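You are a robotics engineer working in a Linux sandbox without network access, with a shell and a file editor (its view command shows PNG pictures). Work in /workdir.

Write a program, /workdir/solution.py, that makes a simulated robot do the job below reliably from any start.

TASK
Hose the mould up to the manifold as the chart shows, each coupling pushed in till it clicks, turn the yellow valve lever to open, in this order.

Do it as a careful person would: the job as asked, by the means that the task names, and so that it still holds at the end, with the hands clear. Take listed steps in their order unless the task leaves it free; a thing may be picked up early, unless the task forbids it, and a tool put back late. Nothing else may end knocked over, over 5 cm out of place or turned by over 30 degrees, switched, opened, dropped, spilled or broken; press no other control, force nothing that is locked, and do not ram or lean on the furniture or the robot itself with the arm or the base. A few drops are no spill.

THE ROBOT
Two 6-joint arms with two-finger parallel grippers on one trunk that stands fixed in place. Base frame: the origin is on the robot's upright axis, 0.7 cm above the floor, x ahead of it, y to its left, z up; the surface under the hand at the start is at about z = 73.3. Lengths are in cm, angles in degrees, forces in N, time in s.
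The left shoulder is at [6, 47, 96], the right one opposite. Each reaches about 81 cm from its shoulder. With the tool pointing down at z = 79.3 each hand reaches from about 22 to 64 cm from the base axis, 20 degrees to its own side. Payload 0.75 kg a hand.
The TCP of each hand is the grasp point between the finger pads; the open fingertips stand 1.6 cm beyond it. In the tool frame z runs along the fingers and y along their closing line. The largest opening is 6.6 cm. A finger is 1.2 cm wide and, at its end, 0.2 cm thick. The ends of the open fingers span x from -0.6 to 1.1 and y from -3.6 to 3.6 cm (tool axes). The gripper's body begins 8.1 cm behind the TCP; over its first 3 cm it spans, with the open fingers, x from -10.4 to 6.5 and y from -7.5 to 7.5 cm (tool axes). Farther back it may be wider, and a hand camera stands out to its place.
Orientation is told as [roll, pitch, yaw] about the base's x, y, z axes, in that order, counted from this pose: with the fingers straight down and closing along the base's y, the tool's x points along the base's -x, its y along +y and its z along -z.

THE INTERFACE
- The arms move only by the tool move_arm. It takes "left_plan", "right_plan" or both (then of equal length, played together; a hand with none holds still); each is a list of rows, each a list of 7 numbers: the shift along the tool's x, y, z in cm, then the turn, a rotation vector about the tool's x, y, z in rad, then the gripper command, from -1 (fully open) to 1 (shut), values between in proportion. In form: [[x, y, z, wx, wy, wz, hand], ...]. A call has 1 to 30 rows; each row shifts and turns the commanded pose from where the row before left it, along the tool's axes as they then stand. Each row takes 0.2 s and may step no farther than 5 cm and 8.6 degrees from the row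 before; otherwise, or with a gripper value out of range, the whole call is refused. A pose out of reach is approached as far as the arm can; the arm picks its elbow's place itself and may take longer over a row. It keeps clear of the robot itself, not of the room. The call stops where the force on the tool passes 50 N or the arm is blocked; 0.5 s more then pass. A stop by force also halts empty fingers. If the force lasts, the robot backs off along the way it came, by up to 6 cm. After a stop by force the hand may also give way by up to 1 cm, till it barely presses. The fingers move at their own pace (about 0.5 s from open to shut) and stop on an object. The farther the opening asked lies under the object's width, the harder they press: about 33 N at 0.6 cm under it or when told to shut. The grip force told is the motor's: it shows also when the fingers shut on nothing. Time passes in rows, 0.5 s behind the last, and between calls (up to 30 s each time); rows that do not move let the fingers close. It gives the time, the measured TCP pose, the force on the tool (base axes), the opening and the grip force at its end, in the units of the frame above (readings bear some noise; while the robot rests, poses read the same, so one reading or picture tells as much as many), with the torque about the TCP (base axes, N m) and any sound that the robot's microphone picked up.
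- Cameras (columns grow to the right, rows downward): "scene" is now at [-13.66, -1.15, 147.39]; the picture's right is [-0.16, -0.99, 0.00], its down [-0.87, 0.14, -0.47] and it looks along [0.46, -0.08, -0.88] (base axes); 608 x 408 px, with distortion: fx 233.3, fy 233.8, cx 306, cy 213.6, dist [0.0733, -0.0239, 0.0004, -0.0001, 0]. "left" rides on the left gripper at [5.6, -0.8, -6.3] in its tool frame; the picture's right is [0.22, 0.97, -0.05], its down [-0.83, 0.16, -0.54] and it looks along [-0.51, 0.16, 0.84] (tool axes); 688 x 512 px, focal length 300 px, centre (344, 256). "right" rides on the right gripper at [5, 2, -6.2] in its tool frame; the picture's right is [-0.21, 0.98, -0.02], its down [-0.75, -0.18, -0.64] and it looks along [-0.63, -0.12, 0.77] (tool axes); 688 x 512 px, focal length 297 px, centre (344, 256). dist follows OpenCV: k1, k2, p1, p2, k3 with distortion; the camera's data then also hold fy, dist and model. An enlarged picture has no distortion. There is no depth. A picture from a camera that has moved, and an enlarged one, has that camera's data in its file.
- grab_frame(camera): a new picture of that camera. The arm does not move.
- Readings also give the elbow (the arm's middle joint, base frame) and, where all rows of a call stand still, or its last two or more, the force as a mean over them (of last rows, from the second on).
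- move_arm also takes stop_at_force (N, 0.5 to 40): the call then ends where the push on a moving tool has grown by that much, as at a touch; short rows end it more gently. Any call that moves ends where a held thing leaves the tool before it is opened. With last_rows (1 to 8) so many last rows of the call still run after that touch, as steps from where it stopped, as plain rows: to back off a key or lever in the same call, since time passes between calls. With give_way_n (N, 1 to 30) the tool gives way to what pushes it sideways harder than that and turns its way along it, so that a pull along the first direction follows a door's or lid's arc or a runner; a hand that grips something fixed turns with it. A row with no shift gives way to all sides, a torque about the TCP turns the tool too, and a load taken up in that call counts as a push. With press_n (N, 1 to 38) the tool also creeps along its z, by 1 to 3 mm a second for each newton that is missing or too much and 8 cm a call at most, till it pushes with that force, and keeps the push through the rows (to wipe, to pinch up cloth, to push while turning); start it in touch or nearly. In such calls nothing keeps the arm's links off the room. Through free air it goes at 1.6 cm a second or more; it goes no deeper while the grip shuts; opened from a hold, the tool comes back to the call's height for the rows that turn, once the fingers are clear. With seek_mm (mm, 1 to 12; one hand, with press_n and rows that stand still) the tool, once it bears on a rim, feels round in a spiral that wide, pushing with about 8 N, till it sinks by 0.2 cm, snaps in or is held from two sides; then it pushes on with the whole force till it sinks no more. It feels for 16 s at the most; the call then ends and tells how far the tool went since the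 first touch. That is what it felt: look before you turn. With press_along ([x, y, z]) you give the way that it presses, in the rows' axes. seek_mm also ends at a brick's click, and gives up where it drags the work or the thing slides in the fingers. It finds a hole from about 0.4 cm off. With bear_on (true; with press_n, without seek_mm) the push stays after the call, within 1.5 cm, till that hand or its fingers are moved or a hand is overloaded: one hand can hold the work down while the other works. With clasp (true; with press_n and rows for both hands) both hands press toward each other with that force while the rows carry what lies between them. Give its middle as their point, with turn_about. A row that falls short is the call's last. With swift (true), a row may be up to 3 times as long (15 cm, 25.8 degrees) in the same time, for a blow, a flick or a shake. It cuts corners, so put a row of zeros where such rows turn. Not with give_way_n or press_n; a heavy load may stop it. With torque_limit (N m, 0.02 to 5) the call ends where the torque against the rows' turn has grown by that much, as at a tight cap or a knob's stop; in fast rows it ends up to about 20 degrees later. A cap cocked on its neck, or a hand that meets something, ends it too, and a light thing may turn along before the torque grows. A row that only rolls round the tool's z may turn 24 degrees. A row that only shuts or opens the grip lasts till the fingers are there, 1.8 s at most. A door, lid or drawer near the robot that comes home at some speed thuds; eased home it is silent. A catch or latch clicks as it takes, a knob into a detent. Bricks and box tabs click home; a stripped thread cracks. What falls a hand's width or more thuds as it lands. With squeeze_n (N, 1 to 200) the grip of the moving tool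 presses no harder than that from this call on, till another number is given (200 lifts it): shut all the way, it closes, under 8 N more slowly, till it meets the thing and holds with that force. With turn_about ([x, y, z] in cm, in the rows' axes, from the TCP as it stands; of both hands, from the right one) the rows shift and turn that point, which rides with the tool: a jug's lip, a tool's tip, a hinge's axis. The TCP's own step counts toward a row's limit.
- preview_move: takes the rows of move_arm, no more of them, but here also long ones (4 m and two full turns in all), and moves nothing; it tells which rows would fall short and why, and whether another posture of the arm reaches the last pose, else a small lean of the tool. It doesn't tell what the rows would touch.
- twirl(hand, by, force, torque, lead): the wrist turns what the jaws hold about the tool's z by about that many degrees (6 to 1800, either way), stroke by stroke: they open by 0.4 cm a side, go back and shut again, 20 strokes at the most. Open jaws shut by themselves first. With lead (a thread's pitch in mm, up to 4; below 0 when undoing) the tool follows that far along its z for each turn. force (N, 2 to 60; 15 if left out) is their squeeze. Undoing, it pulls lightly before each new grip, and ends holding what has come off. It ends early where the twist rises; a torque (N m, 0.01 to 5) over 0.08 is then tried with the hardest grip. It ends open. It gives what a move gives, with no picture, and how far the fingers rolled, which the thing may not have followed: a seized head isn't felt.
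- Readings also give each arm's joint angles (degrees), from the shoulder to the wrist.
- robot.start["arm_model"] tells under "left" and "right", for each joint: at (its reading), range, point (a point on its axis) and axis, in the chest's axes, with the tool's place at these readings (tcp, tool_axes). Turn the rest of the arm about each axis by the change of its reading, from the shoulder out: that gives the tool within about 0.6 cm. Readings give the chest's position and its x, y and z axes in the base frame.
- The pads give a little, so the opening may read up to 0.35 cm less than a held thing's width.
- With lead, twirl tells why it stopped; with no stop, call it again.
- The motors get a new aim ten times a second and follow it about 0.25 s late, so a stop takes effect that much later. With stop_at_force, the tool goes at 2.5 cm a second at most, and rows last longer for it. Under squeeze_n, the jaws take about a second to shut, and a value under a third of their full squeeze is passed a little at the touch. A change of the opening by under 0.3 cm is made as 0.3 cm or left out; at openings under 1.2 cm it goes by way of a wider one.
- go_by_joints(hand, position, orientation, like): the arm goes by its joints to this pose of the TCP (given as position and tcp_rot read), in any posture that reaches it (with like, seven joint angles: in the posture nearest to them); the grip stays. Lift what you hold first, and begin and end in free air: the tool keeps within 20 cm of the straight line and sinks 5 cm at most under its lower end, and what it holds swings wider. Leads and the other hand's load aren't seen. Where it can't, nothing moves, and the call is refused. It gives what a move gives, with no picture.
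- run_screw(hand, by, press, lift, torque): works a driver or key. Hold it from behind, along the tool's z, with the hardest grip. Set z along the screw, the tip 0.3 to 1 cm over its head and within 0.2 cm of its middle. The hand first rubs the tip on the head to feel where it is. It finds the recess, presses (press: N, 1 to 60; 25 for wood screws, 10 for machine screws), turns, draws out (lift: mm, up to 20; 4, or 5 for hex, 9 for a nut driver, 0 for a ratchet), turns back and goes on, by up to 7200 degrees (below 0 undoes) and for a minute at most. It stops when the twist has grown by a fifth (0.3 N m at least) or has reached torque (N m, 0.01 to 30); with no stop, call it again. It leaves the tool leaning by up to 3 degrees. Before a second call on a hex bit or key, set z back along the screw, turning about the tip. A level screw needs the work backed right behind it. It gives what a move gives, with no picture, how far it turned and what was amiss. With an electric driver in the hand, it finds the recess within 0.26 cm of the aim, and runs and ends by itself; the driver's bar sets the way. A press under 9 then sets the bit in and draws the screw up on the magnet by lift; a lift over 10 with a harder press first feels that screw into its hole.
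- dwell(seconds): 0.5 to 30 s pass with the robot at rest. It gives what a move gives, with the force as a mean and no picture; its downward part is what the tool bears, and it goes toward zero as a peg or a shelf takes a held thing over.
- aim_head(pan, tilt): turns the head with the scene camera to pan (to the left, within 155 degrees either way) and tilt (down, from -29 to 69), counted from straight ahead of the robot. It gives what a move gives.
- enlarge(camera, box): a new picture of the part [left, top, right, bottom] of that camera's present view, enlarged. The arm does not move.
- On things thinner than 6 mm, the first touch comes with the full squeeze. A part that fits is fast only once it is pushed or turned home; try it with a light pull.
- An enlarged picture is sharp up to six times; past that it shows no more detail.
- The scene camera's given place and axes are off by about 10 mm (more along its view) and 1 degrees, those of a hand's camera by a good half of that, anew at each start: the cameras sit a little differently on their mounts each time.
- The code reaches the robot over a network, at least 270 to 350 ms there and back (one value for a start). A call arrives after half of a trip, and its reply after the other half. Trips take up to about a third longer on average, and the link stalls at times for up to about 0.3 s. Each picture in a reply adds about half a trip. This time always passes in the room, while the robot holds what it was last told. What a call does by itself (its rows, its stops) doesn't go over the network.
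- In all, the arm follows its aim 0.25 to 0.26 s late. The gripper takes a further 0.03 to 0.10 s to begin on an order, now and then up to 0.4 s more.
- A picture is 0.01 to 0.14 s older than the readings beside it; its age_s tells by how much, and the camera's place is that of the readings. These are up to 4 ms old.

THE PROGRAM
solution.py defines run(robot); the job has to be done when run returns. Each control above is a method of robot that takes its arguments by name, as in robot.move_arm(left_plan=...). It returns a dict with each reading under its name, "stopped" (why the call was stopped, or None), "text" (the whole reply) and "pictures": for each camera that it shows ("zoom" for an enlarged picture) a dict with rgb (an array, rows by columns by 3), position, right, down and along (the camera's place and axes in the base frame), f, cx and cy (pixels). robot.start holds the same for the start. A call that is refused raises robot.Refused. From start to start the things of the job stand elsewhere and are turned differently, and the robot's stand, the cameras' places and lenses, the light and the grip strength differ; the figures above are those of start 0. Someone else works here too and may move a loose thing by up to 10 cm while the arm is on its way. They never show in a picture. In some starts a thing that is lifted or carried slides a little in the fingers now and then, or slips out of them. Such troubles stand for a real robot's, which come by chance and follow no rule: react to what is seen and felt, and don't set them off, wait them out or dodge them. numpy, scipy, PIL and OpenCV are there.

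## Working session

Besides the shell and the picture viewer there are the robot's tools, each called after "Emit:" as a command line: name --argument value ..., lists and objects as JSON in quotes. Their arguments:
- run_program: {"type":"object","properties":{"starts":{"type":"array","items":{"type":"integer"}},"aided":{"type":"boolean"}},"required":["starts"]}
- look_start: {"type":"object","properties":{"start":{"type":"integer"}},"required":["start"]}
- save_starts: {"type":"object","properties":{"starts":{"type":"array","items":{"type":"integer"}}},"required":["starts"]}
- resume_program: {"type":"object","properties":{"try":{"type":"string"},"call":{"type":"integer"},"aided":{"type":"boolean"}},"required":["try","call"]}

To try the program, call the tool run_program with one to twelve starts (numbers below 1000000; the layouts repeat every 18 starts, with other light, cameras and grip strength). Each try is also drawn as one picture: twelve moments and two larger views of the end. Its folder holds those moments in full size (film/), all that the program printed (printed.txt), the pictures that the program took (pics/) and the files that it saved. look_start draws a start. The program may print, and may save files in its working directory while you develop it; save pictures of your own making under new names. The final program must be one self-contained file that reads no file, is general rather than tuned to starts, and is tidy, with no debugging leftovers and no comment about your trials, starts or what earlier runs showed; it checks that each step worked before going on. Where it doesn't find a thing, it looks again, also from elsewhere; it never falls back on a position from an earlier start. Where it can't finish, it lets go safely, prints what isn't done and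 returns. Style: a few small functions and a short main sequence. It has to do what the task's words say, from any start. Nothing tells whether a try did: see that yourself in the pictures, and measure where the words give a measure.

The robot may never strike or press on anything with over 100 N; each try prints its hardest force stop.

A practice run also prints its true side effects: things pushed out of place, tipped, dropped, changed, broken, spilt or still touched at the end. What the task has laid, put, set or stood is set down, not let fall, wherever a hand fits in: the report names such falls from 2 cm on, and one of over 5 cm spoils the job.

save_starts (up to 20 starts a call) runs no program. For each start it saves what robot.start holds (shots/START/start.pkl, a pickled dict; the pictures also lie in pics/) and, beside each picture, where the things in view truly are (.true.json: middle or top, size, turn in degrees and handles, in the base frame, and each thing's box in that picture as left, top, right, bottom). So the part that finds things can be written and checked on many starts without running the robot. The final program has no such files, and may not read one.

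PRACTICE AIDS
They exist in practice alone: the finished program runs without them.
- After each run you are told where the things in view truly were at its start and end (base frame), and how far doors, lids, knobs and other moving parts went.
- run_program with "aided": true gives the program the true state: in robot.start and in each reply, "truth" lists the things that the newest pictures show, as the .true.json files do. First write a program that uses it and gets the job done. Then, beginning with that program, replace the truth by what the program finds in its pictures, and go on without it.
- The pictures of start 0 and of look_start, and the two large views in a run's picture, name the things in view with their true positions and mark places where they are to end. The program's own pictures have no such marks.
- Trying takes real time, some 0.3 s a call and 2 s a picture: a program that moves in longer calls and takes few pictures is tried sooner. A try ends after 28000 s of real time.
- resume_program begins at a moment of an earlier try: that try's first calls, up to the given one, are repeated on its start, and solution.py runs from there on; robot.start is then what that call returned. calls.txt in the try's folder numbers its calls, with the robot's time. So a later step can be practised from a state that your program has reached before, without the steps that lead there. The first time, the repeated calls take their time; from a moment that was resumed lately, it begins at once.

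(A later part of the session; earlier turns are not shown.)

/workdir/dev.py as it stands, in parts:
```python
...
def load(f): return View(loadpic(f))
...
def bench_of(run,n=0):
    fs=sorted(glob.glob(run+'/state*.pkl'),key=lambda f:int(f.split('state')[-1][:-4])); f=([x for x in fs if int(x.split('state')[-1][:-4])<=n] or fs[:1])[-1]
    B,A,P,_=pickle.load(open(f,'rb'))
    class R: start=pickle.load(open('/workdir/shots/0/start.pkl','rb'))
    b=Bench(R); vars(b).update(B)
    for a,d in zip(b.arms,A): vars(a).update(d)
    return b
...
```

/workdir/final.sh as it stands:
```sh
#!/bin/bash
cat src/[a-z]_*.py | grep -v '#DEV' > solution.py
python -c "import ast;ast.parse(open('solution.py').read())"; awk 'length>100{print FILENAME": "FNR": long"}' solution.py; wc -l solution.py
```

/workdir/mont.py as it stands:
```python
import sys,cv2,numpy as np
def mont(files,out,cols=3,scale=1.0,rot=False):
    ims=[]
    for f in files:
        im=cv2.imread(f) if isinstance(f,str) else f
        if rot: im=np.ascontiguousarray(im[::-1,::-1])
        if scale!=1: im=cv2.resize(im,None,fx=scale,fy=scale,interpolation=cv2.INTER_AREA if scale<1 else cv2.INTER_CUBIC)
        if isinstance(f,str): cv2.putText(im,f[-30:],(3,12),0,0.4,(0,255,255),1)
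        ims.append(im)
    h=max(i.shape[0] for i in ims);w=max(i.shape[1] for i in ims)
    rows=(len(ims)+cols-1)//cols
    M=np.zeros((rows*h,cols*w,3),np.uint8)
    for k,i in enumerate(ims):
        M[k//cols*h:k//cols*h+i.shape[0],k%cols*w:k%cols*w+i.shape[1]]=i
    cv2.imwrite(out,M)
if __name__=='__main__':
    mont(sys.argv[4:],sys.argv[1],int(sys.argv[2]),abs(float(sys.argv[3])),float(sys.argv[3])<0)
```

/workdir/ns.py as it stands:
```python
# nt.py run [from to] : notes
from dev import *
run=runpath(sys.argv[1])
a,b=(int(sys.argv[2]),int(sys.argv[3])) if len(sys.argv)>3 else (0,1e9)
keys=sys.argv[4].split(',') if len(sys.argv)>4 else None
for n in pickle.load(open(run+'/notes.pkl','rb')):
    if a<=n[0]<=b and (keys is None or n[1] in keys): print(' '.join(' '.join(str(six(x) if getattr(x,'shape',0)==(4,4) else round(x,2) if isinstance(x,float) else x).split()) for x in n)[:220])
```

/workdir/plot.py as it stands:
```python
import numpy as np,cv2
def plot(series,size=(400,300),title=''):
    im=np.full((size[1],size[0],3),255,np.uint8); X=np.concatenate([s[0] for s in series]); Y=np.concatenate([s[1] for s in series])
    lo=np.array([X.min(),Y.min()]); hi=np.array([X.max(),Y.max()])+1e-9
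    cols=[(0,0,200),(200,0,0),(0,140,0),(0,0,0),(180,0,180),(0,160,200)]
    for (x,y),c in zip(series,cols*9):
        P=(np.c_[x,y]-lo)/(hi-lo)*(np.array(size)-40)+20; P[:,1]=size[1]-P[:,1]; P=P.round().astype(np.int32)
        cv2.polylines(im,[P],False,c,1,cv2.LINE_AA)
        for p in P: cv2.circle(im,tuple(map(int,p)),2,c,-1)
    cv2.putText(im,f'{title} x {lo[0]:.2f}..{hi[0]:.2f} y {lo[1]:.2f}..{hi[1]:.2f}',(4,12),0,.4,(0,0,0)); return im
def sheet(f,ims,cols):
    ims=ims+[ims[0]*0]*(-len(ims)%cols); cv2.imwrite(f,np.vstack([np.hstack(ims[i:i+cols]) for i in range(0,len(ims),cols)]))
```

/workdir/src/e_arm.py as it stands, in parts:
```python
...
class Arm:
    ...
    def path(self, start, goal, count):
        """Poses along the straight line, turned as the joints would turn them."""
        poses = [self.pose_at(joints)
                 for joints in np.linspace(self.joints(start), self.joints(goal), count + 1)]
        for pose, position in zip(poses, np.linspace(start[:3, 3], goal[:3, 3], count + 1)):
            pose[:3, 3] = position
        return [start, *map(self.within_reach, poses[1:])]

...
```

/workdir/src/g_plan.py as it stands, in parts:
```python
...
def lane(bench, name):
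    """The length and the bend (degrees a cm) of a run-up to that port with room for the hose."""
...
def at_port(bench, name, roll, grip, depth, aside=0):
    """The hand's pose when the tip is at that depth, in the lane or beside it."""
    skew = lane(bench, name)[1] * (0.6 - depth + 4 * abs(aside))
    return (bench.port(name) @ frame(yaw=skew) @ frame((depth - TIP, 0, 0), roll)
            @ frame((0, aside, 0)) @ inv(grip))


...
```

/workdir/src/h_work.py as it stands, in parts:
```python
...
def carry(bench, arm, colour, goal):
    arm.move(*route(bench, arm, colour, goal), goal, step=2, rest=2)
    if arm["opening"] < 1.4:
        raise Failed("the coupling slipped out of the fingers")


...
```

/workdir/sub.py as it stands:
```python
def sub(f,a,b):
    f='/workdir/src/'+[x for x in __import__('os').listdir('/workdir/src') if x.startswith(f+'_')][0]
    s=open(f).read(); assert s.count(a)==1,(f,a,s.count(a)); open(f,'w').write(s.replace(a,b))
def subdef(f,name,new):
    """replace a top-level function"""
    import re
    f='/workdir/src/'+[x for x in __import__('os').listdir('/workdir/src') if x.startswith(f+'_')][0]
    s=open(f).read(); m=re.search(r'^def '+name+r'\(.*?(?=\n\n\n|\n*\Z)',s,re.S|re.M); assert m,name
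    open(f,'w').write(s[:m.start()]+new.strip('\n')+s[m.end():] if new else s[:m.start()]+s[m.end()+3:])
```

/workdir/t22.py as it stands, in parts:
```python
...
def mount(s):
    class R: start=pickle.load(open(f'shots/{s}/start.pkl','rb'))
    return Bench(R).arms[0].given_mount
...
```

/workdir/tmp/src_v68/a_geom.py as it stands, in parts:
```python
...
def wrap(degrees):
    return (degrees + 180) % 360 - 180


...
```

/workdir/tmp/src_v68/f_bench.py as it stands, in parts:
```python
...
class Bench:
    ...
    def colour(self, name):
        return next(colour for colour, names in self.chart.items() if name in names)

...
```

```bash
cd /workdir && python ns.py 78.326 282 328 sight,refit,FAILED,run,opening,route; python ns.py 78.326 521 556 sight,refit,FAILED,run,opening,route; cat pv.py; ls runs/078_start326/pics | sed -n 1,5p
```

```text
288 refit 0.91
290 refit 0.92
292 refit 0.9
295 opening 1.65
295 route [ 37.51 -33.26 86.06] [ 42.19 -23.97 86.06] [ 46.88 -14.68 86.06] 46.6
297 refit 0.47
297 sight [-0.43 -0.03 -0.71 -0.15 15.96 -0.54] [ 51.11 -25.15 79.93 -0.04 0.24 -9.53] 7
298 route [ 46.65 -14.92 86.06] [ 42.27 -24.18 86.06] [ 37.9 -33.44 86.06] 46.6
301 FAILED port 1 is not where it was seen
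311 refit 0.91
313 refit 0.92
315 refit 0.89
318 opening 1.65
318 route [ 37.77 -32.93 86.06] [ 42.32 -23.81 86.06] [ 46.88 -14.68 86.06] 46.6
320 refit 0.49
320 sight [-0.47 -0.03 -0.62 -0.24 16.2 -0.86] [ 51.22 -25.22 79.83 -0.04 0.24 -9.51] 6
321 route [ 46.71 -14.9 86.06] [ 42.4 -24.01 86.06] [ 38.08 -33.12 86.06] 46.6
324 FAILED port 1 is not where it was seen
527 refit 0.85
529 refit 0.92
531 refit 0.91
534 opening 1.65
534 route [ 26.1 -10.49 83.86] [ 36.61 -12.6 83.86] [ 47.13 -14.72 83.86] 40.0
536 refit 0.53
536 sight [-0.65 -0.04 -0.62 -0.08 3.42 -1.27] [ 50.88 -25. 79.9 -0.09 0.24 -9.47] 10
538 run -1 [-1.49 -0.49 -0.88 -0.82 0.94 0.21] [-13.8, -8.5, 2.0]
539 refit 0.55
539 sight [-0.65 -0.04 -0.62 -0.07 3.34 -1.2 ] [ 51.18 -25.17 80.06 -0.07 0.23 -9.47] 4
541 run -0.6 [-0.6 0.06 -0.09 -0.19 -0.23 -0.13] [-14.4, -9.6, 1.1]
542 refit 0.55
542 sight [-0.65 -0.04 -0.62 -0.08 3.6 -1.25] [ 51.11 -25.17 79.98 -0.19 0.19 -9.42] 27
544 run 0.9 [ 0.61 -0.03 -0.1 -0.3 0.61 -0.63] [-19.3, -11.9, 2.9]
# pv.py run cols scale n n n ... : pictures by call number (hand views turned upright)
from dev import *
from plot import sheet
run=runpath(sys.argv[1]); V=views(run); s=float(sys.argv[3]); ims=[]
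for n in map(int,sys.argv[4:]):
    n=max(k for k in V if k<=n); im=cv2.imread(V[n][1])
    if V[n][0]!='scene': im=im[::-1,::-1]
    im=cv2.resize((255*(im/255)**.8).astype(np.uint8),(int(688*s),int(688*s*im.shape[0]/im.shape[1])),interpolation=cv2.INTER_AREA if s<1 else cv2.INTER_CUBIC)
    cv2.putText(im,f'{n} {V[n][0]}',(3,14),0,.5,(0,255,255),1); ims.append(im)
h=max(i.shape[0] for i in ims); sheet('tmp/m.png',[np.pad(i,((0,h-i.shape[0]),(0,0),(0,0))) for i in ims],int(sys.argv[2]))
000_left.json
000_left.png
000_right.json
000_right.png
000_scene.json
```

```bash
cd /workdir && rm -f tmp/m.png; python pv.py 78.326 2 0.9 297 320 536 542
```

```text
(no output)
```

View /workdir/tmp/m.png

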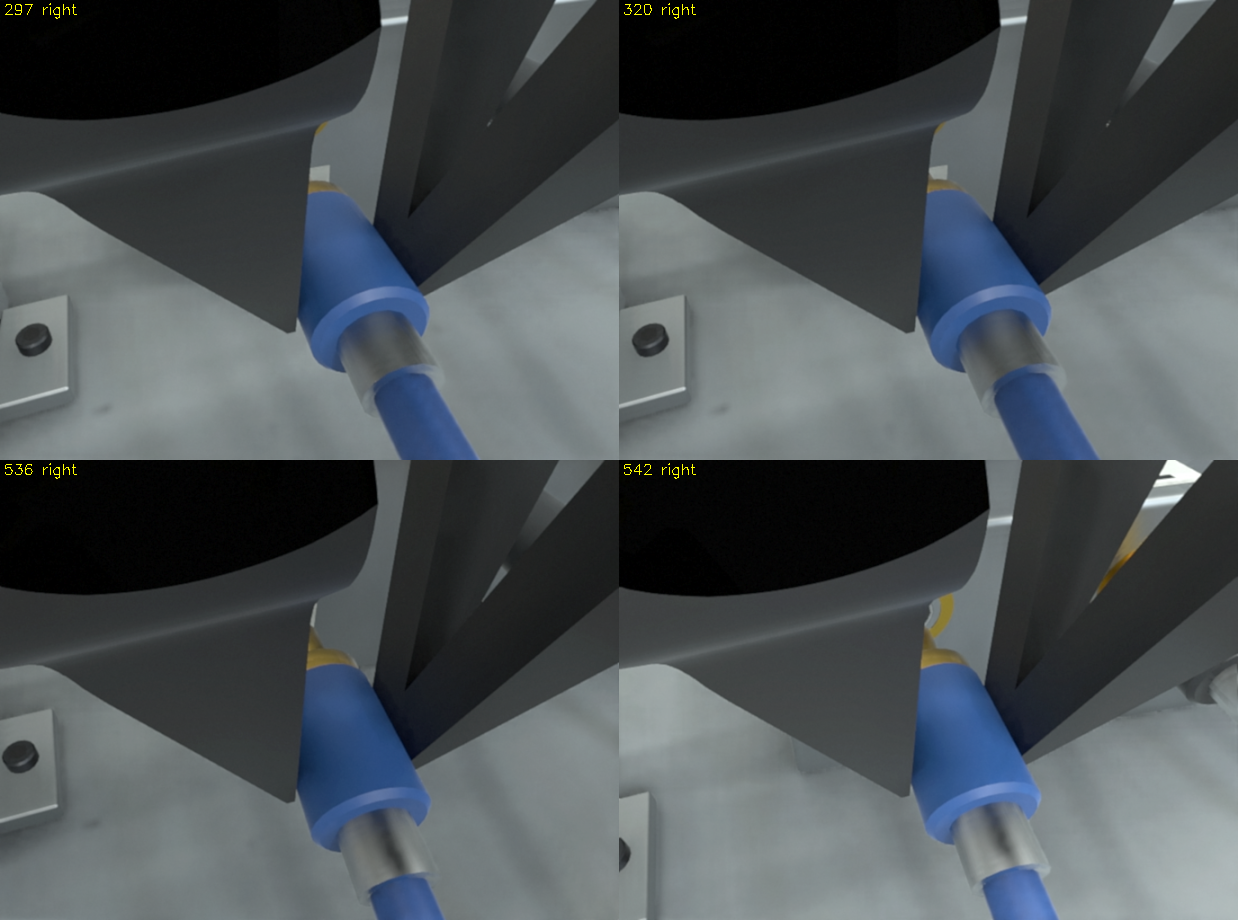

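```bash
cd /workdir && cat su.py; cat dev.py | head -60
```

```text
# su.py run... : the steps of each run; details only where something stands out
from dev import *
np.set_printoptions(precision=1)
for k in sys.argv[1:]:
  for run in sorted(glob.glob(f'/workdir/runs/{int(k.split(".")[0]):03d}_'+('start'+k.split('.')[1] if '.' in k else '*'))):
    N=pickle.load(open(run+'/notes.pkl','rb')); S=[i for i,n in enumerate(N) if n[1]=='SNAP']; out=[]
    for a,b in zip(S,S[1:]+[len(N)]):
        G={}
        for n in N[a:b]: G.setdefault(n[1],[]).append(n[2:])
        if 'SHIFT' in G: x=G['SHIFT'][0]; s=('TUG' if x[1]=='TUG' else 'shift')+f' {x[0]} {x[2][0]}'; g=x[3]
        elif 'PLAN' in G: x=G['PLAN'][0]; s=f'{x[1][:3]} {x[2][0]}{x[3]:.1f}'; g=x[4]
        elif 'lever' in G: s='lever '+str([round(x[1]) for x in G['lever']]); g=None
        elif 'FAILED' in G or 'push' in G: s='?'; g=None
        else: continue
        s=f'@{N[a][0]} {s}'+(f' t{six(g)[4]:.0f}' if g is not None else '')
        if len(G.get('down',[]))>2: s+=f" dn{len(G['down'])} {G['down'][-1][1][:3]}"
        if 'opening' in G and not 1.6<G['opening'][0][0]<1.72: s+=f" op{G['opening'][0][0]}"
        if 'sight' in G and min(x[2] for x in G['sight'])<32: s+=f" h{min(x[2] for x in G['sight'])}"
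        if len(G.get('run',[]))>5: R=[x for x in G['run'] if x[0]>0]; s+=f" runs{len(G['run'])}/{len(R)}"
        if 'push' in G: s+=f" F{G['push'][-1][0]}"
        if 'LOST' in G: s+=' LOST'+G['LOST'][0][0]
        if 'STOP' in G: s+=' STOP'*len(G['STOP'])
        if 'FAILED' in G: s+=' FAIL '+G['FAILED'][0][0][-24:]
        out.append(' '.join(s.split()))
    print(run[14:],' | '.join(out))
import glob,json,pickle,sys,os
for f in sorted(glob.glob('/workdir/src/[a-y]_*.py')): exec(compile(open(f).read(),f,'exec'))
from mont import mont
np.set_printoptions(precision=2,suppress=True,linewidth=200)
def loadpic(f):
    d=json.load(open(f[:-4]+'.json')); d['rgb']=cv2.imread(f)[...,::-1]; return d
def load(f): return View(loadpic(f))
def six(T): return np.r_[T[:3,3],Rotation.from_matrix(T[:3,:3]).as_euler('xyz',degrees=True)]
def draw(v,items,s=1,crop=None):
    im=np.clip(v.rgb[...,::-1],0,255).astype(np.uint8); im=cv2.resize(im,None,fx=s,fy=s,interpolation=cv2.INTER_CUBIC); allp=[]
    for T,o,h in items:
        if callable(o): o=o(place(inv(T),v.pose[:3,3]))
        P=(v.project(place(T,o.points))+.5)*s-.5; allp.append(P)
        if h is None or len(h)!=len(P): h=np.ones(len(P),bool)
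        for p,k in zip(P,h):
            if abs(p).max()<1e4: cv2.circle(im,tuple(int(x) for x in np.round(p*8)),8,(0,255,0) if k else (255,0,255),-1,cv2.LINE_AA,3)
    if crop:
        c=np.concatenate(allp).mean(0); im=cv2.getRectSubPix(im,crop,tuple(float(x) for x in np.clip(c.round(),0,np.array(im.shape[1::-1])-1)))
    return im
def logpics(run):
    L=[l for l in pickle.load(open(run+'/log.pkl','rb')) if l[1]=='pic']
    F=[f for f in sorted(glob.glob(run+'/pics/*.png')) if '/000_' not in f]
    assert len(L)==len(F)
    return [(f,l[0],l[3]) for f,l in zip(F,L)]
def read(l,h): return frame(l[h+'_position'],*l[h+'_tcp_rot'])
def note(*a):
    if VERB: print(*[six(x) if getattr(x,'shape',0)==(4,4) else x for x in a])
VERB=False
def truths(c): return []
def runpath(n): return glob.glob(f'/workdir/runs/{int(str(n).split(".")[0]):03d}_'+('start'+str(n).split('.')[1] if '.' in str(n) else '*'))[0]
def bench_of(run,n=0):
    fs=sorted(glob.glob(run+'/state*.pkl'),key=lambda f:int(f.split('state')[-1][:-4])); f=([x for x in fs if int(x.split('state')[-1][:-4])<=n] or fs[:1])[-1]
    B,A,P,_=pickle.load(open(f,'rb'))
    class R: start=pickle.load(open('/workdir/shots/0/start.pkl','rb'))
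    b=Bench(R); vars(b).update(B)
    for a,d in zip(b.arms,A): vars(a).update(d)
    return b
def views(run):
    """{call number: (camera, file, log entry)}"""
    L=[l for l in pickle.load(open(run+'/log.pkl','rb')) if l[1]=='pic']
    F=sorted((f for f in glob.glob(run+'/pics/*.png')),key=lambda f:int(os.path.basename(f).split('_')[0]))[-len(L):]
    return {l[3]['n']:(l[0],f,l[3]) for f,l in zip(F,L)}
def view_at(run,n,V=None):
    cam,f,r=(V or views(run))[n]; b=bench_of(run,n); v=load(f); a=None
    if cam=='scene': v.pose=b.head@b.head_fix
    else: a=b.arms[cam=='right']; a.reply=r; v.pose=a.pose()@a.mount; [v.hide(place(a.pose(),finger(a['opening'],s,(0,5)))) for s in(-1,1) if a['opening']>2 or s*a.mount[1,3]>a['opening']/2]
    return v,b,a,r
```

```bash
cd /workdir && cat > t78.py <<'E'
from dev import *
rows=[]
for run in sorted(glob.glob('/workdir/runs/0[4-7]*')):
    if int(run[14:17])<48 or not os.path.exists(run+'/notes.pkl') or not glob.glob(run+'/state*.pkl'): continue
    N=pickle.load(open(run+'/notes.pkl','rb'))
    try: b=bench_of(run)
    except Exception: continue
    S=[i for i,n in enumerate(N) if n[1]=='SNAP']
    for a,c in zip(S,S[1:]+[len(N)]):
        G={}
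        for n in N[a:c]: G.setdefault(n[1],[]).append(n[2:])
        if 'PLAN' in G and 'sight' in G and G['PLAN'][0][2]:
            arm=b.arms[G['PLAN'][0][2]=='right']
            rows.append((abs(arm.mount[1,3]),arm.mount[0,3],G['sight'][0][2],G['sight'][-1][2] if len(G['sight'])>1 else -1,run[14:],arm.side[0]))
import collections
D=collections.defaultdict(list)
for r in rows: D[(round(r[0],2),round(r[1],1),r[4],r[5])].append((int(r[2]),int(r[3])))
K=sorted(D,reverse=True)
print(len(K),np.percentile([k[0] for k in K],[10,25,50,75,90,100]))
for k in K[:26]: print(k,D[k])
E
python t78.py | sed 's/np.float64//g'
```

```text
220 [0.68 0.95 1.3  1.68 1.88 2.52]
((2.52), (-4.8), '069_start143', 'l') [(24, 65)]
((2.41), (-4.4), '078_start326', 'r') [(47, 116), (22, 49), (21, 98), (15, 34), (7, -1), (6, -1), (8, -1), (8, -1), (3, -1), (10, 25), (10, 27)]
((2.38), (-5.4), '051_start48', 'l') [(99, 104)]
((2.38), (-5.4), '050_start48', 'l') [(97, 95)]
((2.38), (-5.7), '059_start233', 'l') [(64, 83)]
((2.2), (-6.3), '052_start68', 'l') [(90, 71)]
((2.18), (-4.7), '058_start230', 'r') [(65, 126), (56, 130), (57, 57), (38, 19), (51, 53)]
((2.17), (-5.1), '051_start51', 'l') [(58, 71), (44, 35)]
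((2.16), (-6.2), '053_start74', 'l') [(168, 111)]
((2.14), (-5.4), '050_start37', 'r') [(92, 137), (91, 130), (60, 28), (81, 63)]
((2.06), (-4.4), '059_start216', 'l') [(45, 74), (28, 28)]
((2.04), (-4.9), '058_start200', 'l') [(122, 126)]
((2.02), (-5.8), '078_start331', 'r') [(122, 148), (111, 153), (63, 34), (83, 63), (102, 65), (88, 72)]
((2.02), (-5.8), '059_start229', 'r') [(187, 189), (197, 145), (59, 32), (71, 58), (107, 60), (136, 89)]
((2.01), (-5.0), '053_start90', 'r') [(121, 130), (128, 141), (99, 57), (130, 69)]
((2.01), (-6.1), '050_start40', 'r') [(181, 225), (148, 153), (60, 25), (97, 68), (115, 65), (118, 69)]
((2.0), (-4.8), '062_start131', 'r') [(105, 120), (78, 80), (39, 63), (69, 57), (120, 68)]
((1.99), (-5.9), '058_start215', 'r') [(163, 180), (84, 75), (69, 29), (105, 71), (136, 118)]
((1.97), (-6.3), '059_start237', 'r') [(153, 183), (143, 178), (98, 59), (122, 84)]
((1.94), (-4.4), '056_start194', 'l') [(82, 38)]
((1.92), (-4.9), '051_start56', 'l') [(90, 102)]
((1.91), (-4.0), '052_start68', 'r') [(79, 77), (78, 80), (44, 54), (53, 40), (64, 50)]
((1.88), (-4.6), '066_start275', 'l') [(78, 62)]
((1.88), (-5.5), '051_start53', 'r') [(128, 195), (182, 174), (72, 82), (93, 51), (99, 67)]
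((1.88), (-6.1), '078_start341', 'l') [(121, 105)]
((1.87), (-4.0), '059_start248', 'l') [(46, 30)]
```

```bash
cd /workdir && cp -r src tmp/src_v78 && cat > tmp/ed.py <<'E'
from sub import sub
sub('a','from itertools import chain, combinations, product','from itertools import combinations, product')
sub('a','''def wrap(degrees):
    return (degrees + 180) % 360 - 180


''','')
sub('h','''    carry(bench, arm, bench.colour(name),
          at_port(bench, name, roll, grip, -lane(bench, name)[0], 0.5 * arm.mount[1, 3]))
''','''    behind, beside = arm.mount[:2, 3]
    aside = beside * max(0.5, 1.5 * abs(beside / behind))  # to see the port between the fingers
    carry(bench, arm, bench.colour(name),
          at_port(bench, name, roll, grip, -lane(bench, name)[0], aside))
''')
E
PYTHONPATH=. python tmp/ed.py; ls runs/078_start326/state*; cat build.sh; cat m1.py; grep -n "state282\|^282\|^28[0-4]" runs/078_start326/calls.txt | head
```

```text
runs/078_start326/state105.pkl
runs/078_start326/state129.pkl
runs/078_start326/state158.pkl
runs/078_start326/state172.pkl
runs/078_start326/state206.pkl
runs/078_start326/state240.pkl
runs/078_start326/state282.pkl
runs/078_start326/state305.pkl
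runs/078_start326/state328.pkl
runs/078_start326/state342.pkl
runs/078_start326/state365.pkl
runs/078_start326/state388.pkl
runs/078_start326/state402.pkl
runs/078_start326/state416.pkl
runs/078_start326/state439.pkl
runs/078_start326/state47.pkl
runs/078_start326/state473.pkl
runs/078_start326/state490.pkl
runs/078_start326/state507.pkl
runs/078_start326/state521.pkl
runs/078_start326/state554.pkl
runs/078_start326/state556.pkl
runs/078_start326/state69.pkl
#!/bin/bash
cat src/[a-y]_*.py $1 devwrap.py > solution.py
if [ -n "$2" ]; then echo "_STATE='$(base64 -w0 $2)'" >> solution.py; fi
python -c "import ast;ast.parse(open('solution.py').read())"


def run(robot):
    bench = restored(robot)
    try:
        if bench is None:
            bench = Bench(robot); survey(bench)
        hose_up(bench)
        snapshot(bench)
        open_valve(bench)
    except Failed as why: print(why)
    bench.look((48,-5,75),70)
280:280 516.8 s move_arm
281:281 518.8 s move_arm
282:282 521.0 s go_by_joints
283:283 521.4 s enlarge
284:284 522.0 s enlarge
```

```bash
cd /workdir && ./build.sh m1.py runs/078_start326/state282.pkl
```

```text
(no output)
```

Emit:
resume_program --try "078_start326" --call 282 --aided true

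```text
start 326: the program ran to its end; ended at 774 s after 138 calls; force stops 0; side effects: none; picture: runs/079_start326/film.png
truly, at the start (base frame, cm): black hose middle [36.5, 12.2, 75.1]; black coupling middle [43.0, 22.6, 75.4], turned -57.0 degrees; black coupling middle [48.3, 11.3, 75.4], turned -68.0 degrees; red hose middle [25.0, -6.8, 75.0]; red coupling middle [39.3, 5.3, 75.4], turned -79.0 degrees; red coupling middle [31.5, -22.8, 75.4], turned -115.0 degrees; blue hose middle [32.4, -47.2, 75.1]; blue coupling middle [35.7, -35.3, 75.4], turned -54.0 degrees; blue coupling middle [45.1, -45.2, 75.4], turned -46.0 degrees; yellow valve lever middle [53.0, 0.2, 84.5], turned to 0.0 degrees (shut 0.0, open 90.0); steel mould middle [59.0, -26.0, 79.8], turned -99.0 degrees
truly, at the end (base frame, cm): black hose middle [40.2, -23.2, 78.1]; black coupling middle [50.7, -21.8, 80.1], turned -100.0 degrees; black coupling middle [49.9, -27.4, 80.1], turned -99.0 degrees; red hose middle [40.7, -14.7, 79.4]; red coupling middle [48.8, 2.3, 80.1], turned -93.0 degrees; red coupling middle [49.0, -32.9, 80.1], turned -99.0 degrees; blue hose middle [39.6, -10.3, 77.8]; blue coupling middle [48.4, -4.0, 80.1], turned -93.0 degrees; blue coupling middle [51.6, -16.4, 80.1], turned -99.0 degrees; yellow valve lever middle [57.2, -4.5, 84.5], turned to 90.0 degrees (shut 0.0, open 90.0); red tape gun middle [45.2, 74.7, 77.4], turned 2.0 degrees
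truly, parts that move: yellow valve lever turns from 0 (shut) to 90 (open) degrees: 0 at the start, 0 to 90 on the way, 90 at the end
```

```bash
cd /workdir && python su.py 79; python ns.py 79 282 330 sight,run | cut -c1-150; ./final.sh; cp solution.py tmp/final_v5.py; rm -rf tmp/src_v80; cp -r src tmp/src_v80; python -m pyflakes solution.py 2>&1 | head; grep -n "note(\|snapshot\|truth" solution.py
```

```text
079_start326 @282 1 r1.0 t16 h2 runs6/2 F24 | @325 TUG red r t-2 op0.55 | @339 4 r1.0 t16 h16 F24 | @375 lever [86, 0]
297 sight [-0.37 -0.03 -0.72 -0.08 16.43 -0.3 ] [ 51.07 -25.1 79.99 -0.03 0.27 -9.53] 28
299 run -1 [-1.46 -0.56 -0.95 -0.87 0.86 -0.21] [-11.1, -9.4, 1.4]
300 sight [-0.37 -0.03 -0.72 -0.08 16.21 -0.28] [ 50.9 -25.04 79.76 -0.02 0.29 -9.54] 2
302 run -0.6 [-0.61 0.17 0.05 -0.11 -0.22 0.31] [-11.7, -8.4, 1.0]
303 sight [-0.37 -0.03 -0.72 -0.09 16.12 -0.33] [ 51.02 -25.13 79.96 -0.01 0.28 -9.56] 24
305 run -0.6 [-0.63 0.08 -0.05 -0.01 -0.14 -0.08] [-10.7, -8.4, 1.0]
306 sight [-0.37 -0.03 -0.71 -0.1 16.03 -0.36] [ 51.04 -25.11 79.95 0.04 0.27 -9.58] 12
308 run 0.9 [ 0.22 0.06 -0.2 -0.32 1.02 -0.32] [-20.6, -14.1, 5.4]
311 run -0.6 [-0.64 0.16 -0.05 -0.01 -0.12 0.28] [-10.8, -9.3, 1.1]
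312 sight [-0.37 -0.02 -0.7 -0.15 13.99 -0.59] [ 51.08 -25.13 79.95 0.02 0.27 -9.58] 19
314 run 0.9 [ 0.49 0.01 -0.16 -0.31 0.72 -0.46] [-18.3, -11.9, 2.8]
1532 solution.py
python3.13: No module named pyflakes
```

Emit:
run_program --starts '[144,145,146,147,148,149,150,151,152,153,154,155]'

```text
start 144: the program ran to its end; ended at 785 s after 410 calls; force stops 0; side effects: none; picture: runs/080_start144/film.png
truly, at the start (base frame, cm): black hose middle [27.0, 6.3, 73.8]; black coupling middle [27.6, 19.1, 74.2], turned -30.0 degrees; black coupling middle [40.2, 8.0, 74.2], turned -58.0 degrees; red hose middle [38.7, -10.9, 73.8]; red coupling middle [49.1, -1.0, 74.2], turned -100.0 degrees; red coupling middle [51.1, -21.8, 74.2], turned -90.0 degrees; blue hose middle [31.9, -35.4, 73.8]; blue coupling middle [41.1, -28.0, 74.2], turned -96.0 degrees; blue coupling middle [43.7, -43.7, 74.2], turned -100.0 degrees; yellow valve lever middle [54.1, 10.2, 83.3], turned to 0.0 degrees (shut 0.0, open 90.0); steel mould middle [63.0, -14.8, 78.6], turned -66.0 degrees
truly, at the end (base frame, cm): black hose middle [45.7, -22.6, 77.1]; black coupling middle [53.8, -15.8, 78.9], turned -66.0 degrees; black coupling middle [56.1, -20.9, 78.9], turned -66.0 degrees; red hose middle [48.6, -8.6, 79.4]; red coupling middle [49.6, 11.6, 78.9], turned -82.0 degrees; red coupling middle [58.4, -26.0, 78.9], turned -68.0 degrees; blue hose middle [40.8, -4.6, 77.5]; blue coupling middle [51.4, -10.7, 78.8], turned 114.0 degrees; blue coupling middle [50.2, 5.3, 78.9], turned 95.0 degrees; yellow valve lever middle [59.0, 6.1, 83.3], turned to 90.0 degrees (shut 0.0, open 90.0)
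truly, parts that move: yellow valve lever turns from 0 (shut) to 90 (open) degrees: 0 at the start, 0 to 90 on the way, 90 at the end

start 145: the program ran to its end; ended at 779 s after 407 calls; force stops 0; side effects: none; picture: runs/080_start145/film.png
truly, at the start (base frame, cm): black hose middle [37.2, 20.6, 73.8]; black coupling middle [48.2, 25.4, 74.1], turned -89.0 degrees; black coupling middle [46.9, 16.0, 74.1], turned -84.0 degrees; red hose middle [32.4, -0.3, 73.7]; red coupling middle [44.8, 10.4, 74.1], turned -100.0 degrees; red coupling middle [39.9, -17.9, 74.1], turned -126.0 degrees; blue hose middle [35.3, -17.2, 74.0]; blue coupling middle [43.5, -23.9, 74.1], turned -174.0 degrees; blue coupling middle [33.7, -30.7, 74.1], turned -162.0 degrees; yellow valve lever middle [55.3, 10.6, 83.2], turned to 0.0 degrees (shut 0.0, open 90.0); steel mould middle [60.8, -14.6, 78.5], turned -90.0 degrees
truly, at the end (base frame, cm): black hose middle [41.8, -14.6, 76.8]; black coupling middle [51.9, -11.8, 78.8], turned -90.0 degrees; black coupling middle [52.0, -17.4, 78.8], turned -89.0 degrees; red hose middle [43.5, -5.5, 78.3]; red coupling middle [50.9, 12.4, 78.8], turned -87.0 degrees; red coupling middle [52.1, -23.0, 78.8], turned -90.0 degrees; blue hose middle [40.9, -0.4, 76.8]; blue coupling middle [51.2, 6.0, 78.8], turned -88.0 degrees; blue coupling middle [51.8, -6.2, 78.8], turned -89.0 degrees; yellow valve lever middle [60.0, 6.3, 83.2], turned to 90.0 degrees (shut 0.0, open 90.0)
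truly, parts that move: yellow valve lever turns from 0 (shut) to 90 (open) degrees: 0 at the start, 0 to 90 on the way, 90 at the end

start 146: the program ran to its end; ended at 620 s after 335 calls; force stops 0; side effects: none; picture: runs/080_start146/film.png
truly, at the start (base frame, cm): black hose middle [36.6, 12.3, 75.1]; black coupling middle [43.1, 22.6, 75.4], turned -58.0 degrees; black coupling middle [48.4, 11.4, 75.4], turned -66.0 degrees; red hose middle [25.0, -6.8, 75.0]; red coupling middle [39.3, 5.2, 75.4], turned -81.0 degrees; red coupling middle [31.5, -22.8, 75.4], turned -115.0 degrees; blue hose middle [32.5, -47.1, 75.1]; blue coupling middle [35.8, -35.0, 75.4], turned -51.0 degrees; blue coupling middle [45.2, -45.1, 75.4], turned -48.0 degrees; yellow valve lever middle [53.0, 0.2, 84.5], turned to 0.0 degrees (shut 0.0, open 90.0); steel mould middle [59.0, -26.0, 79.8], turned -99.0 degrees
truly, at the end (base frame, cm): black hose middle [40.2, -23.2, 78.2]; black coupling middle [50.7, -21.8, 80.1], turned -100.0 degrees; black coupling middle [49.9, -27.4, 80.1], turned -98.0 degrees; red hose middle [40.7, -14.8, 79.5]; red coupling middle [48.8, 2.3, 80.1], turned -93.0 degrees; red coupling middle [49.0, -32.9, 80.2], turned -99.0 degrees; blue hose middle [39.6, -10.2, 77.8]; blue coupling middle [48.4, -4.0, 80.1], turned -93.0 degrees; blue coupling middle [51.5, -16.4, 80.1], turned -98.0 degrees; yellow valve lever middle [57.2, -4.5, 84.5], turned to 90.0 degrees (shut 0.0, open 90.0); red tape gun middle [45.2, 74.7, 77.4], turned 2.0 degrees
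truly, parts that move: yellow valve lever turns from 0 (shut) to 90 (open) degrees: 0 at the start, 0 to 90 on the way, 90 at the end

start 147: the program ran to its end; ended at 887 s after 467 calls; force stops 0; side effects: none; picture: runs/080_start147/film.png
truly, at the start (base frame, cm): black hose middle [28.6, 33.7, 73.7]; black coupling middle [36.4, 26.2, 74.1], turned -157.0 degrees; black coupling middle [31.8, 23.7, 74.1], turned -138.0 degrees; red hose middle [25.4, -1.6, 73.7]; red coupling middle [33.9, 7.4, 74.1], turned -100.0 degrees; red coupling middle [38.5, -4.8, 74.1], turned -52.0 degrees; blue hose middle [26.9, -23.5, 73.7]; blue coupling middle [35.9, -23.3, 74.1], turned -130.0 degrees; blue coupling middle [38.1, -28.5, 74.1], turned -88.0 degrees; yellow valve lever middle [51.6, 15.5, 83.2], turned to 0.0 degrees (shut 0.0, open 90.0); steel mould middle [57.0, -9.2, 78.5], turned -79.0 degrees
truly, at the end (base frame, cm): black hose middle [38.5, -13.4, 76.5]; black coupling middle [47.8, -8.2, 78.8], turned -80.0 degrees; black coupling middle [48.9, -13.8, 78.8], turned -78.0 degrees; red hose middle [42.2, -1.1, 78.9]; red coupling middle [47.5, 17.8, 78.8], turned -94.0 degrees; red coupling middle [50.1, -19.2, 78.8], turned -79.0 degrees; blue hose middle [36.5, 4.1, 76.7]; blue coupling middle [46.8, 11.5, 78.7], turned -96.0 degrees; blue coupling middle [46.7, -2.8, 78.7], turned -78.0 degrees; yellow valve lever middle [55.6, 10.5, 83.2], turned to 90.0 degrees (shut 0.0, open 90.0)
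truly, parts that move: yellow valve lever turns from 0 (shut) to 90 (open) degrees: 0 at the start, 0 to 90 on the way, 90 at the end

start 148: the program ran to its end; ended at 578 s after 328 calls; force stops 0; side effects: none; picture: runs/080_start148/film.png
truly, at the start (base frame, cm): black hose middle [31.3, 11.1, 74.6]; black coupling middle [42.5, 17.0, 74.9], turned -89.0 degrees; black coupling middle [40.1, 2.1, 74.9], turned -109.0 degrees; red hose middle [30.7, -18.3, 74.5]; red coupling middle [41.4, -5.1, 74.9], turned -71.0 degrees; red coupling middle [42.2, -25.7, 74.9], turned -67.0 degrees; blue hose middle [27.8, -25.2, 74.8]; blue coupling middle [40.3, -20.1, 74.9], turned -98.0 degrees; blue coupling middle [35.9, -35.5, 74.9], turned -110.0 degrees; yellow valve lever middle [52.6, 3.2, 84.0], turned to 0.0 degrees (shut 0.0, open 90.0); steel mould middle [56.8, -22.1, 79.3], turned -77.0 degrees
truly, at the end (base frame, cm): black hose middle [38.3, -26.7, 78.1]; black coupling middle [47.5, -21.4, 79.6], turned -77.0 degrees; black coupling middle [48.9, -26.8, 79.6], turned -76.0 degrees; red hose middle [42.6, -14.6, 81.4]; red coupling middle [48.2, 4.7, 79.6], turned -83.0 degrees; red coupling middle [50.2, -32.3, 79.6], turned -77.0 degrees; blue hose middle [41.1, -13.1, 79.9]; blue coupling middle [46.2, -16.0, 79.5], turned 105.0 degrees; blue coupling middle [48.6, -1.6, 79.6], turned -84.0 degrees; yellow valve lever middle [57.4, -0.9, 84.0], turned to 90.0 degrees (shut 0.0, open 90.0); red tape gun middle [35.1, 76.1, 76.9], turned 9.0 degrees
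truly, parts that move: yellow valve lever turns from 0 (shut) to 90 (open) degrees: 0 at the start, 0 to 90 on the way, 90 at the end

start 149: the program ran to its end; ended at 670 s after 367 calls; force stops 0; side effects: none; picture: runs/080_start149/film.png
truly, at the start (base frame, cm): black hose middle [31.5, 29.1, 74.6]; black coupling middle [43.7, 31.3, 74.9], turned -109.0 degrees; black coupling middle [37.5, 18.0, 74.9], turned -124.0 degrees; red hose middle [26.5, -11.0, 74.5]; red coupling middle [34.5, 4.1, 74.9], turned -66.0 degrees; red coupling middle [40.1, -19.9, 74.9], turned -80.0 degrees; blue hose middle [33.4, -26.9, 75.0]; blue coupling middle [43.9, -26.3, 75.0], turned -126.0 degrees; blue coupling middle [43.1, -34.5, 74.9], turned -98.0 degrees; yellow valve lever middle [46.5, 6.8, 84.0], turned to 0.0 degrees (shut 0.0, open 90.0)
truly, at the end (base frame, cm): black hose middle [46.8, -22.4, 77.7]; black coupling middle [53.5, -14.2, 79.6], turned -55.0 degrees; black coupling middle [56.7, -18.8, 79.6], turned -55.0 degrees; red hose middle [45.1, -9.6, 79.9]; red coupling middle [42.0, 8.6, 79.6], turned -87.0 degrees; red coupling middle [59.8, -23.3, 79.6], turned -57.0 degrees; blue hose middle [37.2, -7.9, 77.3]; blue coupling middle [50.3, -9.6, 79.6], turned 125.0 degrees; blue coupling middle [42.2, 2.3, 79.6], turned -88.0 degrees; yellow valve lever middle [51.0, 2.4, 84.0], turned to 90.0 degrees (shut 0.0, open 90.0); red tape gun middle [33.8, 80.7, 76.9], turned 5.0 degrees
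truly, parts that move: yellow valve lever turns from 0 (shut) to 90 (open) degrees: 0 at the start, 0 to 90 on the way, 90 at the end

start 150: the program ran to its end; ended at 469 s after 258 calls; force stops 0; side effects: none; picture: runs/080_start150/film.png
truly, at the start (base frame, cm): black hose middle [29.9, 19.1, 74.6]; black coupling middle [38.8, 20.2, 74.9], turned -119.0 degrees; black coupling middle [41.0, 14.3, 74.9], turned -93.0 degrees; red hose middle [27.2, -6.4, 74.5]; red coupling middle [38.3, 6.3, 74.9], turned -79.0 degrees; red coupling middle [38.6, -18.6, 74.9], turned -99.0 degrees; blue hose middle [24.9, -28.3, 74.5]; blue coupling middle [36.1, -24.7, 74.9], turned -120.0 degrees; blue coupling middle [32.3, -41.4, 74.9], turned -129.0 degrees; yellow valve lever middle [51.8, 10.1, 84.0], turned to 0.0 degrees (shut 0.0, open 90.0); steel mould middle [62.2, -11.5, 79.3], turned -19.0 degrees
truly, at the end (base frame, cm): black hose middle [56.2, -29.7, 78.0]; black coupling middle [56.7, -19.0, 79.6], turned -19.0 degrees; black coupling middle [62.0, -20.8, 79.6], turned -18.0 degrees; red hose middle [33.7, 0.2, 75.9]; red coupling middle [47.5, 12.0, 79.6], turned -90.0 degrees; red coupling middle [38.7, -18.0, 74.9], turned -127.0 degrees; blue hose middle [42.3, -9.0, 78.3]; blue coupling middle [47.4, 5.5, 79.6], turned -88.0 degrees; blue coupling middle [51.4, -17.2, 79.6], turned -20.0 degrees; yellow valve lever middle [51.8, 10.1, 84.0], turned to 0.0 degrees (shut 0.0, open 90.0)
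truly, parts that move: yellow valve lever turns from 0 (shut) to 90 (open) degrees: 0 at the start, 0 to 0 on the way, 0 at the end
Port 4: the red hose is too short for the way the mould stands.
Stopped: the valve has to stay shut while a port is empty. Not done: port 4, the valve.

start 151: the program ran to its end; ended at 661 s after 366 calls; force stops 0; side effects: none; picture: runs/080_start151/film.png
truly, at the start (base frame, cm): black hose middle [46.6, 13.4, 74.1]; black coupling middle [57.2, 16.5, 74.4], turned -103.0 degrees; black coupling middle [56.6, 7.3, 74.4], turned -96.0 degrees; red hose middle [27.1, -22.9, 74.0]; red coupling middle [32.0, -7.8, 74.4], turned -62.0 degrees; red coupling middle [42.3, -27.3, 74.4], turned -62.0 degrees; blue hose middle [25.0, -36.4, 74.2]; blue coupling middle [26.9, -23.3, 74.5], turned -43.0 degrees; blue coupling middle [39.2, -36.0, 74.4], turned -61.0 degrees; yellow valve lever middle [51.7, 0.0, 83.5], turned to 0.0 degrees (shut 0.0, open 90.0); red tape gun middle [37.7, 73.6, 76.4], turned 6.0 degrees; brown carton right wall middle [34.8, 94.3, 74.0], turned to 2.0 degrees (shut 90.0, open 0.0); brown carton right top flap middle [43.3, 94.6, 74.0], turned to -0.0 degrees (shut 90.0, open 0.0); brown carton right bottom flap middle [26.3, 94.1, 74.0], turned to -0.0 degrees (shut 90.0, open 0.0); steel mould middle [64.6, -20.8, 78.8], turned -52.0 degrees; brown carton back wall middle [34.7, 97.3, 74.6], turned to 178.0 degrees (shut 90.0, open 0.0)
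truly, at the end (base frame, cm): black hose middle [49.8, -32.4, 77.5]; black coupling middle [59.4, -28.4, 79.1], turned -52.0 degrees; black coupling middle [56.0, -24.0, 79.1], turned 128.0 degrees; red hose middle [50.1, -17.5, 79.7]; red coupling middle [47.4, 1.8, 79.2], turned -87.0 degrees; red coupling middle [62.8, -32.8, 79.1], turned -54.0 degrees; blue hose middle [40.7, -15.3, 77.4]; blue coupling middle [47.5, -4.6, 79.1], turned -88.0 degrees; blue coupling middle [52.5, -19.6, 79.1], turned -52.0 degrees; yellow valve lever middle [56.3, -4.3, 83.5], turned to 90.0 degrees (shut 0.0, open 90.0); red tape gun middle [37.7, 73.6, 76.4], turned 6.0 degrees
truly, parts that move: yellow valve lever turns from 0 (shut) to 90 (open) degrees: 0 at the start, 0 to 90 on the way, 90 at the end; brown carton right wall turns from 90 (shut) to 0 (open) degrees: 2 at the start, 2 to 2 on the way, 2 at the end; brown carton right top flap turns from 90 (shut) to 0 (open) degrees: -0 at the start, -0 to -0 on the way, -0 at the end; brown carton right bottom flap turns from 90 (shut) to 0 (open) degrees: -0 at the start, -0 to -0 on the way, -0 at the end; brown carton back wall turns from 90 (shut) to 0 (open) degrees: 178 at the start, 178 to 178 on the way, 178 at the end

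start 152: the program ran to its end; ended at 986 s after 564 calls; force stops 0; side effects: none; picture: runs/080_start152/film.png
truly, at the start (base frame, cm): black hose middle [31.4, 29.0, 73.9]; black coupling middle [41.9, 36.4, 74.2], turned -75.0 degrees; black coupling middle [41.4, 22.6, 74.2], turned -96.0 degrees; red hose middle [28.5, -4.4, 73.8]; red coupling middle [35.8, 9.4, 74.2], turned -73.0 degrees; red coupling middle [42.0, -9.1, 74.2], turned -56.0 degrees; blue hose middle [36.1, -35.1, 73.8]; blue coupling middle [42.5, -24.7, 74.2], turned -74.0 degrees; blue coupling middle [49.9, -39.4, 74.2], turned -81.0 degrees; yellow valve lever middle [52.5, 13.1, 83.3], turned to 0.0 degrees (shut 0.0, open 90.0); steel mould middle [59.8, -13.0, 78.6], turned -145.0 degrees
truly, at the end (base frame, cm): black hose middle [47.8, 1.9, 77.1]; black coupling middle [56.8, -4.1, 78.9], turned -144.0 degrees; black coupling middle [52.3, -7.4, 78.9], turned -142.0 degrees; red hose middle [37.7, 4.7, 76.1]; red coupling middle [48.0, 14.6, 78.9], turned -84.0 degrees; red coupling middle [47.7, -10.7, 78.8], turned -142.0 degrees; blue hose middle [36.1, -2.4, 75.4]; blue coupling middle [48.8, 8.2, 78.9], turned -84.0 degrees; blue coupling middle [38.2, -20.1, 74.2], turned -155.0 degrees; yellow valve lever middle [52.5, 13.1, 83.3], turned to 0.0 degrees (shut 0.0, open 90.0)
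truly, parts that move: yellow valve lever turns from 0 (shut) to 90 (open) degrees: 0 at the start, 0 to 0 on the way, 0 at the end
Port 1: no hand can get at it.
Port 3: the coupling did not click in port 3.
Port 3: the coupling did not click in port 3.
Port 3: the coupling did not click in port 3.
Port 3: the coupling did not click in port 3.
Port 3: the coupling did not click in port 3.
Port 2: the coupling did not click in port 2.
Port 2: the coupling did not click in port 2.
Port 4: the coupling did not click in port 4.
Stopped: the valve has to stay shut while a port is empty. Not done: port 1, the valve.

start 153: the program ran to its end; ended at 592 s after 332 calls; force stops 0; side effects: none; picture: runs/080_start153/film.png
truly, at the start (base frame, cm): black hose middle [37.7, 15.9, 75.5]; black coupling middle [47.1, 19.7, 75.5], turned -96.0 degrees; black coupling middle [49.0, 12.2, 75.5], turned -88.0 degrees; red hose middle [27.2, 3.4, 75.1]; red coupling middle [43.4, 8.8, 75.5], turned -109.0 degrees; red coupling middle [30.9, -12.4, 75.5], turned -123.0 degrees; blue hose middle [34.0, -24.1, 75.1]; blue coupling middle [48.2, -21.5, 75.5], turned -113.0 degrees; blue coupling middle [35.9, -39.1, 75.5], turned -146.0 degrees; yellow valve lever middle [55.1, 0.8, 84.5], turned to 0.0 degrees (shut 0.0, open 90.0)
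truly, at the end (base frame, cm): black hose middle [45.8, -26.4, 78.1]; black coupling middle [55.2, -21.9, 80.1], turned -81.0 degrees; black coupling middle [56.3, -27.4, 80.2], turned -80.0 degrees; red hose middle [47.3, -15.4, 80.3]; red coupling middle [51.0, 3.2, 80.2], turned -94.0 degrees; red coupling middle [57.3, -32.9, 80.2], turned -81.0 degrees; blue hose middle [42.2, -11.3, 77.9]; blue coupling middle [54.4, -16.4, 80.1], turned 100.0 degrees; blue coupling middle [50.3, -3.1, 80.2], turned -96.0 degrees; yellow valve lever middle [59.0, -4.1, 84.5], turned to 90.0 degrees (shut 0.0, open 90.0)
truly, parts that move: yellow valve lever turns from 0 (shut) to 90 (open) degrees: 0 at the start, 0 to 90 on the way, 90 at the end

start 154: the program ran to its end; ended at 545 s after 305 calls; force stops 0; side effects: none; picture: runs/080_start154/film.png
truly, at the start (base frame, cm): black hose middle [28.2, 9.8, 74.7]; black coupling middle [36.8, 21.0, 74.8], turned -60.0 degrees; black coupling middle [38.7, 0.5, 74.8], turned -108.0 degrees; red hose middle [33.2, -2.5, 74.4]; red coupling middle [42.0, 12.2, 74.8], turned -82.0 degrees; red coupling middle [44.0, -19.6, 74.8], turned -123.0 degrees; blue hose middle [36.6, -48.9, 74.4]; blue coupling middle [38.2, -35.4, 74.8], turned -37.0 degrees; blue coupling middle [50.0, -47.4, 74.8], turned -53.0 degrees; yellow valve lever middle [51.2, 5.5, 83.9], turned to 0.0 degrees (shut 0.0, open 90.0)
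truly, at the end (base frame, cm): black hose middle [51.8, -31.8, 77.9]; black coupling middle [56.4, -22.1, 79.5], turned -41.0 degrees; black coupling middle [60.6, -25.8, 79.5], turned -40.0 degrees; red hose middle [34.3, -6.5, 75.7]; red coupling middle [46.9, 7.3, 79.5], turned -88.0 degrees; red coupling middle [36.8, -27.8, 74.8], turned -154.0 degrees; blue hose middle [41.1, -12.1, 78.1]; blue coupling middle [46.9, 0.8, 79.5], turned -86.0 degrees; blue coupling middle [52.1, -18.5, 79.5], turned -40.0 degrees; yellow valve lever middle [51.2, 5.5, 83.9], turned to 0.0 degrees (shut 0.0, open 90.0); red tape gun middle [37.2, 79.1, 76.8], turned 6.0 degrees
truly, parts that move: yellow valve lever turns from 0 (shut) to 90 (open) degrees: 0 at the start, 0 to 0 on the way, 0 at the end
Port 4: the red hose is too short for the way the mould stands.
Port 1: the blue coupling was not gripped.
Port 1: the blue coupling was not gripped.
Stopped: the valve has to stay shut while a port is empty. Not done: port 4, the valve.

start 155: the program ran to its end; ended at 520 s after 290 calls; force stops 0; side effects: none; picture: runs/080_start155/film.png
truly, at the start (base frame, cm): black hose middle [30.3, 22.8, 73.9]; black coupling middle [39.8, 18.4, 74.2], turned -144.0 degrees; black coupling middle [35.8, 12.9, 74.2], turned -126.0 degrees; red hose middle [29.1, 0.3, 73.8]; red coupling middle [40.0, 3.8, 74.2], turned -135.0 degrees; red coupling middle [39.3, -9.5, 74.2], turned -85.0 degrees; blue hose middle [30.4, -21.6, 73.9]; blue coupling middle [40.0, -22.3, 74.2], turned -149.0 degrees; blue coupling middle [36.8, -34.4, 74.2], turned -131.0 degrees; yellow valve lever middle [54.2, 12.1, 83.3], turned to 0.0 degrees (shut 0.0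, open 90.0); steel mould middle [59.5, -13.4, 78.6], turned -47.0 degrees
truly, at the end (base frame, cm): black hose middle [45.4, -26.4, 77.4]; black coupling middle [51.1, -17.4, 78.9], turned -47.0 degrees; black coupling middle [55.0, -21.5, 78.9], turned -46.0 degrees; red hose middle [38.0, 1.1, 75.8]; red coupling middle [49.9, 14.0, 78.9], turned -89.0 degrees; red coupling middle [42.8, -18.7, 78.6], turned -141.0 degrees; blue hose middle [39.9, -4.6, 77.5]; blue coupling middle [47.3, -13.4, 78.9], turned 133.0 degrees; blue coupling middle [50.0, 7.5, 78.9], turned 91.0 degrees; yellow valve lever middle [54.2, 12.1, 83.3], turned to 0.0 degrees (shut 0.0, open 90.0)
truly, parts that move: yellow valve lever turns from 0 (shut) to 90 (open) degrees: 0 at the start, 0 to 0 on the way, 0 at the end
Port 4: the red hose is too short for the way the mould stands.
Stopped: the valve has to stay shut while a port is empty. Not done: port 4, the valve.
```

```bash
cd /workdir; ls runs/080_start152/film | tail -4; rm -f tmp/m.png; python - <<'E'
import cv2
im=cv2.imread('/workdir/runs/080_start152/film.png'); print(im.shape)
h=im.shape[0]; cv2.imwrite('/workdir/tmp/m.png',im[int(h*0.58):])
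E
```

```text
08_607s.png
09_753s.png
10_884s.png
11_986s.png
(1000, 1280, 3)
```

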